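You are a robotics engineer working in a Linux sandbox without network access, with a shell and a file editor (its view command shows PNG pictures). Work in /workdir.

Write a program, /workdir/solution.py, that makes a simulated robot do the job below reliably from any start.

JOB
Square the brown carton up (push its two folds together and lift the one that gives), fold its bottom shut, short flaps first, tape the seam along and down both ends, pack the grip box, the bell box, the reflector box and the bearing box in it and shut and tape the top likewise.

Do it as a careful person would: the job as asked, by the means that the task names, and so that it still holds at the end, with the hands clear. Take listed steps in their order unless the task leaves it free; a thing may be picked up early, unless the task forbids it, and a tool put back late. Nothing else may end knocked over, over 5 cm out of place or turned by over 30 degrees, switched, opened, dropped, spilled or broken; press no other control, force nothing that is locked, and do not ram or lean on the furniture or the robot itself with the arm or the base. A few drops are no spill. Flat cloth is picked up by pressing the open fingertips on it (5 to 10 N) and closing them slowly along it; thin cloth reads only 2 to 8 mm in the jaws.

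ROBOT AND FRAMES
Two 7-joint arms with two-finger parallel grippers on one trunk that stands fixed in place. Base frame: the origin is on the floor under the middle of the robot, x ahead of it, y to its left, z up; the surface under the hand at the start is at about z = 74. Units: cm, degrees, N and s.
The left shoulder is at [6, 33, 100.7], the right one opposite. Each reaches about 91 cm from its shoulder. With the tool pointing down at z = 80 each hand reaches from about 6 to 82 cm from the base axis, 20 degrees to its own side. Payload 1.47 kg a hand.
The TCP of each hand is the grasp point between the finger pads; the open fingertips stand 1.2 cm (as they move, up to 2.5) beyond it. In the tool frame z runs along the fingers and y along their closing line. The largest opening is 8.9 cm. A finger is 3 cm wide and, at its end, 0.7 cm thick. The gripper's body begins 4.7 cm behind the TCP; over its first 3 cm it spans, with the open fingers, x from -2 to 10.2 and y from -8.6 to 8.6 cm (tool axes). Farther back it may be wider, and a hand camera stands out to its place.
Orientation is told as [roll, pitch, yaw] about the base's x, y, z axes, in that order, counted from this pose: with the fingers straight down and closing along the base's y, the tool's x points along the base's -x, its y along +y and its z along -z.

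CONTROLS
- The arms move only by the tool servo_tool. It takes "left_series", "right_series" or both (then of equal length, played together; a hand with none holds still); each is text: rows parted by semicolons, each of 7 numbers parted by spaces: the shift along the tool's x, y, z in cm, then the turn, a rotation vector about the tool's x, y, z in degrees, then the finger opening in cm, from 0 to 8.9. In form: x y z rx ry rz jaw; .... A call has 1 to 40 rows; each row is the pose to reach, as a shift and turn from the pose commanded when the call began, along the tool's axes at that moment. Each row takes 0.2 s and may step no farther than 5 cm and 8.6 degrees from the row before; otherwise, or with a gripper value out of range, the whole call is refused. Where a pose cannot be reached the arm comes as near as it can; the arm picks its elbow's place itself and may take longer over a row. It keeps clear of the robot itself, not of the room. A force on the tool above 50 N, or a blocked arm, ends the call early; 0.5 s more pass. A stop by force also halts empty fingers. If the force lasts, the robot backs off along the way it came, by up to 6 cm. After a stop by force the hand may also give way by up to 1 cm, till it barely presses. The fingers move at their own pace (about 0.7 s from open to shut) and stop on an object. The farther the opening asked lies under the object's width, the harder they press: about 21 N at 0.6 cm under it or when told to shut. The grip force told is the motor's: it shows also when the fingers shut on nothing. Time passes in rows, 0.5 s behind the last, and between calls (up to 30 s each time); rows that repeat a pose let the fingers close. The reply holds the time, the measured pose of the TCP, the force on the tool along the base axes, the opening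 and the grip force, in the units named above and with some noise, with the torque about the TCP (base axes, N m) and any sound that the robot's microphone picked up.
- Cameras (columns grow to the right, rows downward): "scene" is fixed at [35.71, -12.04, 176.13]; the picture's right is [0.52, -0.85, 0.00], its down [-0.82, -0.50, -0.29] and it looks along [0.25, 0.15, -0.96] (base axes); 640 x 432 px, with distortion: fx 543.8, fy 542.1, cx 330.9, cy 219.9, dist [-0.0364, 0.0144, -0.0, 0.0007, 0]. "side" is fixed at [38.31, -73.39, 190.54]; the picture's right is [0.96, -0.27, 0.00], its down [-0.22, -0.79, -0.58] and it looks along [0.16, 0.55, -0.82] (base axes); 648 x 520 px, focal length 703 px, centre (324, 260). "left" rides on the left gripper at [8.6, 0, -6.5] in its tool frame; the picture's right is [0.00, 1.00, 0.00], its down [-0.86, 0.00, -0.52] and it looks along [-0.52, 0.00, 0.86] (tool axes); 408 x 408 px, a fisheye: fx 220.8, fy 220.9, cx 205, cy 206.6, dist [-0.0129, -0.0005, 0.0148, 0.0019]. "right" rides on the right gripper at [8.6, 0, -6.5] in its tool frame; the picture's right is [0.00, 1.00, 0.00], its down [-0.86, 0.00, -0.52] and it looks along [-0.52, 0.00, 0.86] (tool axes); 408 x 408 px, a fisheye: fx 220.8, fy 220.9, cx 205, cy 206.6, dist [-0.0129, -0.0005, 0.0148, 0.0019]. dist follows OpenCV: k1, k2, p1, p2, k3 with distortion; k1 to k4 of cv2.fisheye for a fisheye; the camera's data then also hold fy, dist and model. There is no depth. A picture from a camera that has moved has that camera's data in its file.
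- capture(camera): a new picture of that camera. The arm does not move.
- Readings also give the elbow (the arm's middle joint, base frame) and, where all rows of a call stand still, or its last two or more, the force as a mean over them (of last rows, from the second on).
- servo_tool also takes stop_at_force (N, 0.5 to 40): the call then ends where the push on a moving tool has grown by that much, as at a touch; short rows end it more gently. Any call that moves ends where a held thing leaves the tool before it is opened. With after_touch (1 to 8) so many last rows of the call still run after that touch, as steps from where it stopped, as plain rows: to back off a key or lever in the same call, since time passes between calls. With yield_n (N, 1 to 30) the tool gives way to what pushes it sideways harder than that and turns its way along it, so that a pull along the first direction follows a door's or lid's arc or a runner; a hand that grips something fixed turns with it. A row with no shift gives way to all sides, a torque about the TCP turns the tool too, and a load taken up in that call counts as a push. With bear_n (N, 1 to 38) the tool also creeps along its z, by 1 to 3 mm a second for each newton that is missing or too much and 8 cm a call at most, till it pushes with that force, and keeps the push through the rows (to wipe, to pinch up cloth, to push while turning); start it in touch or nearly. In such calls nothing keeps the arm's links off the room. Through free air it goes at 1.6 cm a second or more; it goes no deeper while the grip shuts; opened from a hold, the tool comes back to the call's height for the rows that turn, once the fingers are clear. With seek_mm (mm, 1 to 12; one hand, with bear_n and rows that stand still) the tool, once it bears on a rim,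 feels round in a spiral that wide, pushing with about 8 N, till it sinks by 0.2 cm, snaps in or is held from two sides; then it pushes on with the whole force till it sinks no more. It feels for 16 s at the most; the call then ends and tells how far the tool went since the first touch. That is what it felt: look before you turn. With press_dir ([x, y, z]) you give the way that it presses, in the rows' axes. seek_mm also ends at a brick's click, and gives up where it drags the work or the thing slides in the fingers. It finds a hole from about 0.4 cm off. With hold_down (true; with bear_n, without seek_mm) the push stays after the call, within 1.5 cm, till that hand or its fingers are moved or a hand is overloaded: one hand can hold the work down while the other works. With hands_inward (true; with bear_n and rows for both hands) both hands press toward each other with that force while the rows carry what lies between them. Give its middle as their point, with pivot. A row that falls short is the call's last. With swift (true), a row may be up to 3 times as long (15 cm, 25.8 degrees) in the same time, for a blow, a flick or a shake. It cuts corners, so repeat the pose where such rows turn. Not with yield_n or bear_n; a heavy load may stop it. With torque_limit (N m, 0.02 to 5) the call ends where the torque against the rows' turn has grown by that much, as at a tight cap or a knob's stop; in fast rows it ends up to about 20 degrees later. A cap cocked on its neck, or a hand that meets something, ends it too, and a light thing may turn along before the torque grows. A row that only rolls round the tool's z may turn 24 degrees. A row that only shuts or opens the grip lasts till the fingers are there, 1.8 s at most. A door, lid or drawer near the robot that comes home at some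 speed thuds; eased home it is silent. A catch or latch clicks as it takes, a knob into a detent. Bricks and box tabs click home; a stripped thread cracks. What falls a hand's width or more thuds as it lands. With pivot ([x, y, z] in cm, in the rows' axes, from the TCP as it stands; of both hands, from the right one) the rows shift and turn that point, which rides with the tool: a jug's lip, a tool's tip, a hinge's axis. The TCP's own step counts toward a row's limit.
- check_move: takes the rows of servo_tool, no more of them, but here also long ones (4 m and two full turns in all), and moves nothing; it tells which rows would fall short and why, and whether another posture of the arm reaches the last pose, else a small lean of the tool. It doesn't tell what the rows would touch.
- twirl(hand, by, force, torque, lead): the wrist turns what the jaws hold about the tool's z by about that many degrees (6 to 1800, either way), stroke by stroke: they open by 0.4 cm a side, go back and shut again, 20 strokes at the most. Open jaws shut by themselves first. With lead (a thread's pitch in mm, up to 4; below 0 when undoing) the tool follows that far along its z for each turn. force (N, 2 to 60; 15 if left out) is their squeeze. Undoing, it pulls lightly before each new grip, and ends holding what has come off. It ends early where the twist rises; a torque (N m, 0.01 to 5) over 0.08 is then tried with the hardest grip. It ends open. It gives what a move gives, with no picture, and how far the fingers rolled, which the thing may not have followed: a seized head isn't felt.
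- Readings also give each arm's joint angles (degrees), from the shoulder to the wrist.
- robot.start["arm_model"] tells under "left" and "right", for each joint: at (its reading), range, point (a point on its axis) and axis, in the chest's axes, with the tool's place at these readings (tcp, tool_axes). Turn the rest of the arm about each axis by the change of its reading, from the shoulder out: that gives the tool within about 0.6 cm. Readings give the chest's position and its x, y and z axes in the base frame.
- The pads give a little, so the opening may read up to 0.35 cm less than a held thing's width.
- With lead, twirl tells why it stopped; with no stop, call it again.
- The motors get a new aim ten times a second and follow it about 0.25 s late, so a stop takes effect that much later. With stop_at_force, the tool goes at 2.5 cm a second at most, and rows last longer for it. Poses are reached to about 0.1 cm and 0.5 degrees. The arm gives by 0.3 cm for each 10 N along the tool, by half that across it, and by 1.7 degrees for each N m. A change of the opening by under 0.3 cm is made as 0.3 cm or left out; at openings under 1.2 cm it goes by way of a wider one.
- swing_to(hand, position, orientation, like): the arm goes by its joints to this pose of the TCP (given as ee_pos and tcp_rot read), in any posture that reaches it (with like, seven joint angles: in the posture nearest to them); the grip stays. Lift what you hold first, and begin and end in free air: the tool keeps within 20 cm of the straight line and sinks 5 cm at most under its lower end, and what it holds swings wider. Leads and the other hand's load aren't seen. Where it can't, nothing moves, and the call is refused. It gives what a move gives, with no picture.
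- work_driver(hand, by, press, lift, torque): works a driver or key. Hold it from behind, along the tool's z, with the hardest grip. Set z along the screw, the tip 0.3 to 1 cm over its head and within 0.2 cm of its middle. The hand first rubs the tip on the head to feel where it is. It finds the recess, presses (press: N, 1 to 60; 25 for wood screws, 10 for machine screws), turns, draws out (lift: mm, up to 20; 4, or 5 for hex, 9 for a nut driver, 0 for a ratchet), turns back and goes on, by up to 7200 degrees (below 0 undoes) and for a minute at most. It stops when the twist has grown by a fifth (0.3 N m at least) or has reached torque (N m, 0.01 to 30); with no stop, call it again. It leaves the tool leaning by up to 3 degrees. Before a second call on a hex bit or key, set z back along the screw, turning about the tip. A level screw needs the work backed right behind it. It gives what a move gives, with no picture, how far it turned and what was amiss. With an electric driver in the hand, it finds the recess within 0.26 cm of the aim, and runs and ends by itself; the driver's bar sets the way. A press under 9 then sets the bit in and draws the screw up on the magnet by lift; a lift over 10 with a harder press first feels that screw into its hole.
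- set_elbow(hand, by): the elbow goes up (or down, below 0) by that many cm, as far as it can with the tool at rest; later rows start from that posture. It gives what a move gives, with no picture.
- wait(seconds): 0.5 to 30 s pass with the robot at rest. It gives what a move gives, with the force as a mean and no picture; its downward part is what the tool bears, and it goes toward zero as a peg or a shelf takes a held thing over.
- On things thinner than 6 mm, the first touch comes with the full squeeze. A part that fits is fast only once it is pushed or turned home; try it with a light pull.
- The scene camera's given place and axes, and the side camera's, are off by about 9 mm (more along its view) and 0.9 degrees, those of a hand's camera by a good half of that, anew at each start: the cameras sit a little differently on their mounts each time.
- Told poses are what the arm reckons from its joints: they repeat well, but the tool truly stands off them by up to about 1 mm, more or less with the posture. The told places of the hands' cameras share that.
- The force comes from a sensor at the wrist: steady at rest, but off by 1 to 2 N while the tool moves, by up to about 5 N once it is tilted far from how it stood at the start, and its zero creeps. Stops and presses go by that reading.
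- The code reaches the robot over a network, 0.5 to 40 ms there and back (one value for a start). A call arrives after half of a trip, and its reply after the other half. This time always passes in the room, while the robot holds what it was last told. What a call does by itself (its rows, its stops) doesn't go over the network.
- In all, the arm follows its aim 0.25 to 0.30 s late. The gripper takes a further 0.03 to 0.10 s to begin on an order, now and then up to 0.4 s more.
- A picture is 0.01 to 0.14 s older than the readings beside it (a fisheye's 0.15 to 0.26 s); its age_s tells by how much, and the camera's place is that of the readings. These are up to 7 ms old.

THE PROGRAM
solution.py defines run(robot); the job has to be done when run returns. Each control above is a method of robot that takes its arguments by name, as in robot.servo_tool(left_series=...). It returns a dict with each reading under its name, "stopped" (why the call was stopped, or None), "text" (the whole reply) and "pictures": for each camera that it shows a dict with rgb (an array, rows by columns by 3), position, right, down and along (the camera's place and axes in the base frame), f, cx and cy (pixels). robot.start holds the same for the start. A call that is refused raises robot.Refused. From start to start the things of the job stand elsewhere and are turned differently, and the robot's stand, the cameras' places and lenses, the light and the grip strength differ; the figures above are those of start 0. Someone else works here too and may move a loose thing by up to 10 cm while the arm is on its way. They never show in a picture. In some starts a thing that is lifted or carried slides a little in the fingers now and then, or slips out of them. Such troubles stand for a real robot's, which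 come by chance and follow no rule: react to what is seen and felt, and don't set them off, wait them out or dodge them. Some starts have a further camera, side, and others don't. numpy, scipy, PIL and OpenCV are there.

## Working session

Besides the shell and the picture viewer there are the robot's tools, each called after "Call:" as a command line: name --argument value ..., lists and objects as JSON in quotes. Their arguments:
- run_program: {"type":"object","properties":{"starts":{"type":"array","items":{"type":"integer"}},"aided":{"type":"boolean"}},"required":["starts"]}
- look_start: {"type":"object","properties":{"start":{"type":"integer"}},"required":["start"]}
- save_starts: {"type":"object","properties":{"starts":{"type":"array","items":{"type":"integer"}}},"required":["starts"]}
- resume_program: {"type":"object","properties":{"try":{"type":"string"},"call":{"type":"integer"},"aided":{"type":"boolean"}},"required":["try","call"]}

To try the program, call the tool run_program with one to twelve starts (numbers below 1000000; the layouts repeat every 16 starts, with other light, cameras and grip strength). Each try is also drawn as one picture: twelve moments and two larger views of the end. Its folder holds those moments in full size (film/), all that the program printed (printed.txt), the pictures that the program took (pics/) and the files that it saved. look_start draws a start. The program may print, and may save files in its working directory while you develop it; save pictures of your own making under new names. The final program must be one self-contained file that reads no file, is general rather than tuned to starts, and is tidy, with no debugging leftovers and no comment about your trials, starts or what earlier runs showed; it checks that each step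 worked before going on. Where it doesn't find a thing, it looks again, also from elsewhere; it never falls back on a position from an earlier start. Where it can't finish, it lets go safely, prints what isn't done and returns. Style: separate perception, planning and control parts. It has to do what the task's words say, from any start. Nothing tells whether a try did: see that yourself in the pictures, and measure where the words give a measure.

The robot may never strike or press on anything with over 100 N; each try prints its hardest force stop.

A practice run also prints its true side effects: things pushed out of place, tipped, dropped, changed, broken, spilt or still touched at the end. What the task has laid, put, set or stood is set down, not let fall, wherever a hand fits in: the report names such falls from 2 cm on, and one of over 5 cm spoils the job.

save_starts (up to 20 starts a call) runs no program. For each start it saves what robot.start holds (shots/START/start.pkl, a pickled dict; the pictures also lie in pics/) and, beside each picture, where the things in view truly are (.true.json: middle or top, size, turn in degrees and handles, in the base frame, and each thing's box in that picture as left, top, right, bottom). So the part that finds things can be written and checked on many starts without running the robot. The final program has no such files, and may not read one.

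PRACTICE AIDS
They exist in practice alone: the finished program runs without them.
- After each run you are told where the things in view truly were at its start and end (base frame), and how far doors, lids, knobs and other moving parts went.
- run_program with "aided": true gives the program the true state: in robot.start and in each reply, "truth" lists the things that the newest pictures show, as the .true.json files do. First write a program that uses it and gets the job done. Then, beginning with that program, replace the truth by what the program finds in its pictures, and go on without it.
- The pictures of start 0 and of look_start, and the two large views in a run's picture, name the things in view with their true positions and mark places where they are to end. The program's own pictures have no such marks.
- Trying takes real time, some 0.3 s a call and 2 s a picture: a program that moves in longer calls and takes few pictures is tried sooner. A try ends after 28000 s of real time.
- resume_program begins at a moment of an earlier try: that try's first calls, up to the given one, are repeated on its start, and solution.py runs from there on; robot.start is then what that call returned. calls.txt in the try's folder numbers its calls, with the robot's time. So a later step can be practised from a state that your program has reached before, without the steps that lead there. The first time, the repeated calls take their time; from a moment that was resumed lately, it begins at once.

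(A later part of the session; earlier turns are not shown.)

```bash
cd /workdir; ls; ls dev runs; cat dev/lib0.py
```

```text
__pycache__
dev
pics
runs
shots
solution.py
start0
dev:
camlib.py
e1.py
e2.py
e3.py
e4.py
e5.py
e6.py
ex.py
kin.py
lib0.py
mk.sh
mont.py

runs:
002_start0
003_start0
004_start14
005_start14
006_start14
007_start14
008_start0
009_start0
010_start0
011_start0
012_start0
013_start14
import math, pickle, json, time
import numpy as np, cv2
from scipy.spatial.transform import Rotation as Rot, Slerp

R0 = np.diag([-1.0, 1.0, -1.0])
X, Y, Z = np.eye(3)
def vec(*a): return np.array(a, float)
def unit(v): v = np.asarray(v, float); return v / np.linalg.norm(v)
def rot(axis, deg): return Rot.from_rotvec(unit(axis) * math.radians(deg)).as_matrix()
def from_rpy(rpy): return Rot.from_euler('xyz', rpy, degrees=True).as_matrix() @ R0
def to_rpy(R): return Rot.from_matrix(R @ R0.T).as_euler('xyz', degrees=True)
def angle_between(Ra, Rb): return math.degrees(Rot.from_matrix(Ra.T @ Rb).magnitude())
def tool_axes(z, x=None, y=None):
    z = unit(z)
    if x is not None:
        x = np.asarray(x, float); x = unit(x - z * (x @ z)); y = np.cross(z, x)
    else:
        y = np.asarray(y, float); y = unit(y - z * (y @ z)); x = np.cross(y, z)
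    return np.column_stack([x, y, z])
def r1(v, n=1): return np.round(np.asarray(v, float), n).tolist()
def short(t):
    if not t: return ''
    return 'TOUCH' if 'as much as was asked' in t else t[:110]
HANDS = ('left', 'right')

class Rig:
    def __init__(s, robot):
        s.robot = robot; s.last = robot.start; s.truth = {}; s.n = 0; s.verbose = True
        s.cmd = {h: s.pose(h) for h in HANDS}
        s.jaw = {h: min(8.9, s.last[h + '_gripper_width']) for h in HANDS}
        s.note(robot.start)
    def note(s, r):
        if 'clock' in r: s.last = r
        t = r.get('truth')
        if t:
            if isinstance(t, dict): t = t.get('things', t)
            for k in t: s.truth[k['name']] = dict(k, t=s.last['clock'])
    def pose(s, h): return vec(*s.last[h + '_ee_pos']), from_rpy(s.last[h + '_tcp_rot'])
    def force(s, h): return vec(*s.last[h + '_wrist_force'])
    def state(s, h):
        L = s.last
        return f"{h[0]} p{r1(L[h+'_ee_pos'],2)} r{r1(L[h+'_tcp_rot'])} F{r1(L[h+'_wrist_force'])} T{r1(L[h+'_wrist_torque'],2)} w{L[h+'_gripper_width']} g{L[h+'_grip_force']}"
    def look(s, *cams):
        out = []
        for c in cams:
            r = s.robot.capture(camera=c); s.note(r); s.n += 1
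            out.append(r['pictures'][c])
        return out
    def play(s, paths, tag='', **opt):
        """paths: hand -> list of (p, R, jaw)"""
        n = max(len(v) for v in paths.values())
        for i in range(0, n, 40):
            kw = {}; ends = {}
            for h, rows in paths.items():
                rows = (rows + [rows[-1]] * (n - len(rows)))[i:i + 40]
                p0, Rc = s.cmd[h]; txt = []
                for p, R, j in rows:
                    d = Rc.T @ (p - p0); w = Rot.from_matrix(Rc.T @ R).as_rotvec(degrees=True)
                    txt.append(' '.join(f'{v:.3f}' for v in (*d, *w, j)))
                kw[h + '_series'] = '; '.join(txt); ends[h] = rows[-1]
            r = s.robot.servo_tool(**kw, **opt); s.note(r); s.n += 1
            for h, (p, R, j) in ends.items():
                s.jaw[h] = j
                pm, Rm = s.pose(h)
                if r['stopped'] or 'bear_n' in opt or 'yield_n' in opt or (h + ' hand out of reach') in r['text']: s.cmd[h] = (pm, Rm)
                else: s.cmd[h] = (p, R)
            if s.verbose:
                print(f"[{s.n}] {r['clock']:.1f} {tag}", ' | '.join(s.state(h) + f" e{np.linalg.norm(s.pose(h)[0]-ends[h][0]):.2f}" for h in paths), short(r['stopped']))
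                extra = [l for l in r['text'].split('\n') if l and not l.startswith(('left_', 'right_', 'chest', 'clock', 'stop')) and 'joints allow' not in l]
                if extra: print('      ', ' / '.join(extra)[:400])
            if r['stopped']: break
        return r
    def line(s, h, pts, step=2.5, turn=6.0, start=None):
        p0, Ra = start or s.cmd[h]; j0 = s.jaw[h]; rows = []
        for q in pts:
            p = p0 if q[0] is None else np.asarray(q[0], float)
            R = Ra if len(q) < 2 or q[1] is None else q[1]
            j = j0 if len(q) < 3 or q[2] is None else q[2]
            n = max(1, math.ceil(np.linalg.norm(p - p0) / step), math.ceil(angle_between(Ra, R) / turn))
            w = Rot.from_matrix(Ra.T @ R).as_rotvec()
            for k in range(1, n + 1):
                rows.append((p0 + (p - p0) * k / n, Ra @ Rot.from_rotvec(w * k / n).as_matrix(), j))
            p0, Ra, j0 = p, R, j
        return rows
    def move(s, h, p=None, R=None, jaw=None, step=2.5, turn=6.0, tag='', **opt):
        return s.play({h: s.line(h, [(p, R, jaw)], step, turn)}, tag, **opt)
    def via(s, h, pts, step=2.5, turn=6.0, tag='', **opt):
        return s.play({h: s.line(h, pts, step, turn)}, tag, **opt)
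    def both(s, L, Rr, step=2.5, turn=6.0, tag='', **opt):
        return s.play({'left': s.line('left', L, step, turn), 'right': s.line('right', Rr, step, turn)}, tag, **opt)
    def swing(s, h, p, R, like=None, tag=''):
        kw = dict(hand=h, position=r1(p, 3), orientation=r1(to_rpy(R), 3))
        if like is not None: kw['like'] = r1(like)
        r = s.robot.swing_to(**kw); s.note(r); s.n += 1; s.cmd[h] = (np.asarray(p, float), R)
        print(f"[{s.n}] {r['clock']:.1f} swing {tag}", s.state(h), r[h + '_joint angles'], r['stopped'] or '')
        return r
    def wait(s, t):
        r = s.robot.wait(seconds=t); s.note(r); s.n += 1; return r
    def cam_at(s, h, eye, target, xhint):
        """tool pose that puts the hand camera at eye looking at target"""
        a = unit(np.asarray(target, float) - eye)
        C = tool_axes(a, x=xhint)
        R = C @ rot(Y, 31.1)
        return np.asarray(eye, float) - R @ vec(8.6, 0, -6.5), R
    def show(s, *keys):
        for n, t in sorted(s.truth.items()):
            if any(k in n for k in keys):
                print('    T', n.replace('brown carton', 'C'), {k: v for k, v in t.items() if k not in ('name', 'box', 'moves', 'shut_open', 'handles', 'axis')})
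    def flaps(s):
        o = []
        for n, t in sorted(s.truth.items()):
            if 'now' in t and 'carton' in n:
                w = n.split(); o.append(''.join(x[0] for x in w[2:4]).upper() + f"={t['now']:.0f}" + ('' if t['t'] >= s.last['clock'] - 3 else '?'))
        c = s.truth.get('brown carton'); i = s.truth.get('brown carton inside')
        print('    ANG', ' '.join(o), '| C', c and (c['centre'], c['yaw'], c['tilt']), '| in', i and (i['top'], i['yaw']))
```

```bash
cd /workdir; cat dev/kin.py dev/ex.py dev/e2.py dev/e4.py; cat dev/mont.py dev/camlib.py
```

```text
class Kin:
    def __init__(s, m, chest):
        s.q0 = np.radians(m['at']); s.lim = np.radians(m['range'])
        s.pt = np.array(m['point']) + chest; s.ax = np.array([unit(a) for a in m['axis']])
        s.p0 = np.array(m['tcp']) + chest
        u, _, v = np.linalg.svd(np.array(m['tool_axes']).T); s.Rt = u @ v
    def fk(s, q):
        R = np.eye(3); t = np.zeros(3); pts = []; axs = []
        for i in range(7):
            pts.append(R @ s.pt[i] + t); axs.append(R @ s.ax[i])
            a = s.ax[i]; d = q[i] - s.q0[i]
            K = np.array([[0, -a[2], a[1]], [a[2], 0, -a[0]], [-a[1], a[0], 0]])
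            Q = np.eye(3) + math.sin(d) * K + (1 - math.cos(d)) * K @ K
            t = t + R @ (s.pt[i] - Q @ s.pt[i]); R = R @ Q
        return R @ s.p0 + t, R @ s.Rt, np.array(pts), np.array(axs)
    def ik(s, p, R, q, iters=60, up=0.0):
        q = np.array(q, float)
        for it in range(iters):
            pc, Rc, pts, axs = s.fk(q)
            e = np.r_[(p - pc) / 30, Rot.from_matrix(R @ Rc.T).as_rotvec()]
            J = np.vstack([np.cross(axs, pc - pts).T / 30, axs.T])
            Jp = J.T @ np.linalg.inv(J @ J.T + 1e-4 * np.eye(6))
            m = np.radians(25)
            g = np.clip(s.lim[:, 0] + m - q, 0, None) - np.clip(q - s.lim[:, 1] + m, 0, None)
            g[:3] += up * np.cross(axs[:3], pts[3] - pts[:3])[:, 2] / 30
            dq = Jp @ e + (0.3 * (g - Jp @ (J @ g)) if it < iters - 8 else 0)
            n = np.abs(dq).max()
            q = np.clip(q + dq * min(1, 0.3 / (n + 1e-9)), s.lim[:, 0], s.lim[:, 1])
            if n < 1e-4: break
        pc, Rc, pts, _ = s.fk(q)
        return q, np.linalg.norm(p - pc) + angle_between(R, Rc) / 5, pts

ARM0={'arm_model': {'left': {'at': [37.05, -22.57, -15.33, 120.74, -5.85, 81.17, -156.25], 'range': [[-175.0, 175.0], [-116.0, 118.0], [-175.0, 175.0], [-3.0, 181.0], [-175.0, 175.0], [-95.0, 178.0], [-175.0, 175.0]], 'point': [[6.0, 33.0, 0.0], [6.0, 33.0, 0.0], [-2.98, 39.78, 27.06], [1.59, 38.07, 29.0], [33.97, 24.68, 31.35], [33.97, 24.68, 31.35], [40.92, 21.62, 21.65]], 'axis': [[0.0, 0.0, -1.0], [0.6025, 0.7981, 0.0], [0.3064, -0.2313, -0.9234], [0.3863, 0.9168, -0.1015], [-0.9044, 0.3981, 0.1537], [0.4028, 0.9153, -0.0007], [0.0005, 0.0005, 1.0]], 'slides': [False, False, False, False, False, False, False], 'tcp': [40.91, 21.61, 6.67], 'tool_axes': [[-1.0, 0.0001, 0.0005], [0.0001, 1.0, -0.0005], [-0.0005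, -0.0005, -1.0]]}, 'right': {'at': [82.71, -23.12, -49.83, 119.71, -17.97, 76.35, -140.35], 'range': [[-175.0, 175.0], [-116.0, 118.0], [-175.0, 175.0], [-3.0, 181.0], [-175.0, 175.0], [-95.0, 178.0], [-175.0, 175.0]], 'point': [[6.0, -33.0, 0.0], [6.0, -33.0, 0.0], [4.54, -44.41, 26.95], [8.92, -41.83, 28.28], [37.41, -21.33, 27.37], [37.41, -21.33, 27.37], [43.26, -16.48, 17.67]], 'axis': [[0.0, 0.0, 1.0], [-0.9919, 0.1268, 0.0], [-0.0498, -0.3895, 0.9197], [-0.5508, 0.7789, 0.3], [0.7484, 0.62, -0.2357], [-0.6379, 0.7701, 0.0001], [0.0001, 0.0002, -1.0]], 'slides': [False, False, False, False, False, False, False], 'tcp': [43.27, -16.48, 2.69], 'tool_axes': [[-1.0, 0.0002, -0.0001], [0.0002, 1.0, 0.0002], [0.0001, 0.0002, -1.0]]}}, 'chest position': [-0.0, 0.0, 100.69]}

NAT={'right':np.radians([-5,30,0,100,0,70,0]),'left':np.radians([-5,30,0,100,0,70,0])}
def kin_of(g):
    if not hasattr(g,'K'):
        st=g.robot.start if 'arm_model' in g.robot.start else ARM0
        g.K={h:Kin(st['arm_model'][h],vec(*st['chest position'])) for h in HANDS}
    return g.K
def goto(g,h,p,R,seed=None,tag=''):
    k=kin_of(g)[h]; best=None
    seeds=[np.radians(seed)] if seed is not None else [NAT[h]+np.radians([0,0,0,0,a,0,b]) for a in (0,-70,70) for b in (-120,0,120)]
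    for q0 in seeds:
        q,e,pts=k.ik(np.asarray(p,float),R,q0,80,0.3)
        c=e*100+np.abs((q-NAT[h])*[1,1,1,0.3,0.6,0.6,0.3]).sum()
        if best is None or c<best[0]: best=(c,q,e)
    if best[2]>0.2: print('IK FAIL',h,best[2])
    return g.swing(h,p,R,np.degrees(best[1]),tag)
ROLLER=vec(19.3,3.6,0.3)
def gun_pose(c,theta,t=-X):
    th=math.radians(theta)
    R=tool_axes(np.cross(t,Z),x=-t*math.cos(th)-Z*math.sin(th))
    return np.asarray(c,float)-R@ROLLER,R
def roller(g):
    p,R=g.pose('right'); return p+R@ROLLER
def tip_rows(H,ex,frac=0.72,n=16):
    Ra=tool_axes(-Z,x=ex); _,Rb=gun_pose(H,35,-ex)
    foot=vec(ROLLER[0],ROLLER[1],3.2); P=H+Ra@foot
    w=Rot.from_matrix(Ra.T@Rb).as_rotvec(); rows=[]
    for s in np.linspace(0,frac,n+1)[1:]:
        R=Ra@Rot.from_rotvec(w*s).as_matrix()
        tilt=math.acos(-R[2,2])
        rows.append((P+Z*1.2*math.sin(tilt)-R@foot,R,0))
    return rows
DROOP=[5.8]
def gun_pose(c,theta,t=-X):
    th=math.radians(theta); Q=rot(Y,-DROOP[0])
    R=tool_axes(np.cross(t,Z),x=-t*math.cos(th)-Z*math.sin(th))@Q.T
    return np.asarray(c,float)-R@(Q@vec(19.3,3.6,0)+vec(0,0,0.3)),R
def roller(g):
    p,R=g.pose('right'); return np.round(p+R@(rot(Y,-DROOP[0])@vec(19.3,3.6,0)+vec(0,0,0.3)),2)
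def tiplen(w): return -2.95+math.sqrt(5.5**2-(w/2-0.85)**2)
def cs(d): return math.cos(math.radians(d)),math.sin(math.radians(d))
def lean_pose(u,lean):
    """fingers down, leaning so that they point along u; camera toward the robot"""
    c,s=cs(lean); z=u*s-Z*c
    v=np.cross(u,Z); v=v if v[0]<0 else -v
    return tool_axes(z,x=v)
def run(robot):
    g = Rig(robot)
    xc=58.5; yA=-3.0; yB=-23.0; yC=-37.0
    RL = rot(X,-4)@R0   # fingers point toward -y
    RR = rot(X,4)@R0
    tipL=vec(xc,yA+1.5,76); tipR=vec(xc,yC-1.5,76)
    g.verbose=False
    g.both([(tipL-2.5*RL[:,2]+vec(0,0,8),RL,0),(tipL-2.5*RL[:,2],)],[(tipR-2.5*RR[:,2]+vec(0,0,8),RR,0),(tipR-2.5*RR[:,2],)],step=3)
    for h in HANDS:
        g.move(h,g.cmd[h][0]-3*Z,step=0.25,stop_at_force=3,tag='table')
        g.move(h,g.cmd[h][0]+0.05*Z)
    g.verbose=True
    g.move('right',g.cmd['right'][0]+4*Y,step=0.15,stop_at_force=3,tag='C')
    g.look('scene')
    pl=g.cmd['left'][0].copy(); pr=g.cmd['right'][0].copy()
    tl=pl+2.5*RL[:,2]; tr=pr+2.5*RR[:,2]
    def rows(b,pre):
        c,s=math.cos(math.radians(b)),math.sin(math.radians(b))
        lean=np.interp(b,[0,30,80],[4,8,42])
        R=rot(X,-lean)@R0
        t=tl-pre*Y+Z*(0.7*math.sin(math.radians(lean)))
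        L=(t-2.5*R[:,2],R,0)
        R2=rot(X,np.interp(b,[0,30,90],[4,8,40]))@R0
        t2=tr+vec(0,14*(1-c)+pre,14*s-0.5-np.interp(b,[0,20,90],[0,0,1.5]))
        return L,(t2-2.5*R2[:,2],R2,0)
    prev=(2,0)
    for a,pre in ((2,0.8),(8,1.5),(15,0.8),(25,0.4),(40,0.2),(60,0.1),(80,0),(90,0),(100,0)):
        q=[rows(prev[0]+(a-prev[0])*k,prev[1]+(pre-prev[1])*k) for k in np.linspace(0,1,7)[1:]]
        prev=(a,pre)
        g.play({'left':[x[0] for x in q],'right':[x[1] for x in q]},tag=f'arc{a}'); g.flaps()
        if a in (60,90): g.look('side')
    g.look('scene','right','left')
    g.move('right',g.cmd['right'][0]-6*Y,step=0.5); g.flaps()
    g.look('side'); g.flaps()
    g.wait(10); g.look('side'); g.flaps()
def run(robot):
    g = Rig(robot)
    a=7; ex=rot(Z,a)@X; H=vec(53,-49.2,77.2)+4*ex
    R=tool_axes(-Z,x=ex)
    g.verbose=False
    g.move('right',vec(50,-40,104),jaw=5)
    goto(g,'right',H+14*Z,R)
    g.move('right',H,step=1.5); g.move('right',jaw=0)
    g.verbose=True
    g.look('side')
    rows=tip_rows(H,ex)
    g.play({'right':rows}); g.show('gun')
    g.move('right',g.cmd['right'][0]+10*Z,step=1.5); g.show('gun')
    p,R=gun_pose(vec(64,1,88),40)
    p1,R1=gun_pose(vec(66,-25,88),40)
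    g.via('right',[(p1,R1),(p,R)],step=2,turn=4); print(g.last['right_joint angles'])
    pl,Rl=g.cam_at('left',vec(68,16,92),vec(61,1,77),Z)
    print(pl,to_rpy(Rl))
    pl,Rl=g.cam_at('left',vec(66,18,90),vec(62,1,77),-Y)
    print(pl,to_rpy(Rl))
    pl,Rl=g.cam_at('left',vec(66,19,90),vec(62,1,77),-X)
    print(pl,to_rpy(Rl))
    goto(g,'left',pl,Rl)
    g.look('left','scene'); g.show('gun')
    g.move('right',p-11*Z,step=2); g.wait(1); print(g.state('right'))
    g.move('right',p-14*Z,step=0.2,stop_at_force=2,tag='touch'); print(roller(g))
    g.look('left'); g.show('gun')
    g.move('right',g.cmd['right'][0]-0.8*Z,step=0.2,tag='press'); print(roller(g)); g.show('gun')
    for k in range(4):
        g.move('right',g.cmd['right'][0]-2.5*X,step=0.5,tag='roll'); print(roller(g))
        g.look('left'); g.show('gun','tape')
#!/usr/bin/env python3
"""mont.py RUN [cam] [first:last:step] [cols] [scale] -> /tmp/m.png"""
import sys,glob,cv2,numpy as np,os
run=sorted(glob.glob(f'/workdir/runs/{int(sys.argv[1]):03d}_*'))[0]
cam=sys.argv[2] if len(sys.argv)>2 else ''
if cam=='film': fs=sorted(glob.glob(run+'/film/*'))
else: fs=sorted(f for f in glob.glob(run+'/pics/*.png') if any(c in os.path.basename(f) for c in cam.split(',')) or cam=='all')
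if len(sys.argv)>3:
    a=sys.argv[3]
    if ':' in a: fs=fs[slice(*[int(x) if x else None for x in a.split(':')])]
    else: fs=[fs[int(i)] for i in a.split(',')]
cols=int(sys.argv[4]) if len(sys.argv)>4 else 3
sc=float(sys.argv[5]) if len(sys.argv)>5 else 1
crop=[int(x) for x in sys.argv[6].split(',')] if len(sys.argv)>6 else None
ims=[]
for f in fs:
    a=cv2.imread(f)
    if crop: a=a[crop[1]:crop[3],crop[0]:crop[2]]
    a=cv2.resize(a,None,fx=sc,fy=sc,interpolation=cv2.INTER_CUBIC if sc>1 else cv2.INTER_AREA)
    cv2.putText(a,os.path.basename(f)[:-4],(3,14),0,0.5,(0,255,255),1); ims.append(a)
H=max(i.shape[0] for i in ims); W=max(i.shape[1] for i in ims)
rows=(len(ims)+cols-1)//cols
out=np.zeros((rows*H,cols*W,3),np.uint8)
for k,a in enumerate(ims): out[k//cols*H:k//cols*H+a.shape[0],k%cols*W:k%cols*W+a.shape[1]]=a
cv2.imwrite('/tmp/m.png',out); print([os.path.basename(f) for f in fs],out.shape)
import json,cv2,numpy as np,glob
class Cam:
    def __init__(s,d):
        s.rgb=d.get('rgb'); s.p=np.array(d['position'],float)
        M=np.array([d['right'],d['down'],d['along']],float); u,_,v=np.linalg.svd(M); s.M=u@v
        s.f=np.array([d['f'],d.get('fy',d['f'])]); s.c=np.array([d['cx'],d['cy']]); s.k=np.array(d.get('dist',[0]*5),float); s.fish=d.get('model')=='fisheye'
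    def proj(s,P):
        P=np.asarray(P,float); q=(P-s.p)@s.M.T; k=s.k
        if s.fish:
            r=np.hypot(q[...,0],q[...,1])+1e-9; t=np.arctan2(r,q[...,2]); t2=t*t
            d=t*(1+t2*(k[0]+t2*(k[1]+t2*(k[2]+t2*k[3]))))
            return q[...,:2]*(d/r)[...,None]*s.f+s.c
        x,y=q[...,0]/q[...,2],q[...,1]/q[...,2]; r2=x*x+y*y; g=1+r2*(k[0]+r2*(k[1]+r2*k[4]))
        return np.stack([x*g+2*k[2]*x*y+k[3]*(r2+2*x*x),y*g+k[2]*(r2+2*y*y)+2*k[3]*x*y],-1)*s.f+s.c
    def ray(s,uv):
        uv=np.asarray(uv,float).reshape(-1,1,2); K=np.array([[s.f[0],0,s.c[0]],[0,s.f[1],s.c[1]],[0,0,1]])
        n=(cv2.fisheye.undistortPoints(uv,K,s.k[:4]) if s.fish else cv2.undistortPoints(uv,K,s.k)).reshape(-1,2)
        d=np.c_[n,np.ones(len(n))]@s.M; return d/np.linalg.norm(d,axis=1)[:,None]
    def hit(s,uv,z):
        d=s.ray(uv); return s.p+d*((z-s.p[2])/d[:,2])[:,None]
    def ortho(s,o,ex,ey,w,h,res):
        """image col = ex, row = ey, origin at top-left"""
        u,v=np.meshgrid(np.arange(int(w/res))*res,np.arange(int(h/res))*res)
        uv=s.proj(np.asarray(o,float)+u[...,None]*np.asarray(ex,float)+v[...,None]*np.asarray(ey,float)).astype(np.float32)
        return cv2.remap(s.rgb,uv[...,0],uv[...,1],cv2.INTER_CUBIC)
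def load(run,name):
    b=run if isinstance(run,str) else sorted(glob.glob(f'/workdir/runs/{run:03d}_*'))[0]
    d=json.load(open(f'{b}/pics/{name}.json')); d['rgb']=cv2.imread(f'{b}/pics/{name}.png')[...,::-1].copy(); return Cam(d)
def grid(im,res,x0,y0,sx=1,sy=-1,every=1,lab=2):
    im=im.copy(); h,w=im.shape[:2]; ov=im.copy()
    for k in np.arange(0,w*res,every):
        c=int(round(k/res)); cv2.line(ov,(c,0),(c,h),(0,255,255),1)
        if round(x0+sx*k)%lab==0: cv2.putText(im,f'{x0+sx*k:g}',(c+1,10),0,0.35,(255,255,0),1); cv2.putText(ov,f'{x0+sx*k:g}',(c+1,10),0,0.35,(255,255,0),1)
    for k in np.arange(0,h*res,every):
        c=int(round(k/res)); cv2.line(ov,(0,c),(w,c),(0,255,255),1)
        if round(y0+sy*k)%lab==0: cv2.putText(im,f'{y0+sy*k:g}',(0,c-1),0,0.35,(255,255,0),1); cv2.putText(ov,f'{y0+sy*k:g}',(0,c-1),0,0.35,(255,255,0),1)
    return cv2.addWeighted(im,0.8,ov,0.2,0)
def save(im,f='/tmp/m.png'): cv2.imwrite(f,np.ascontiguousarray(im[...,::-1]))
```

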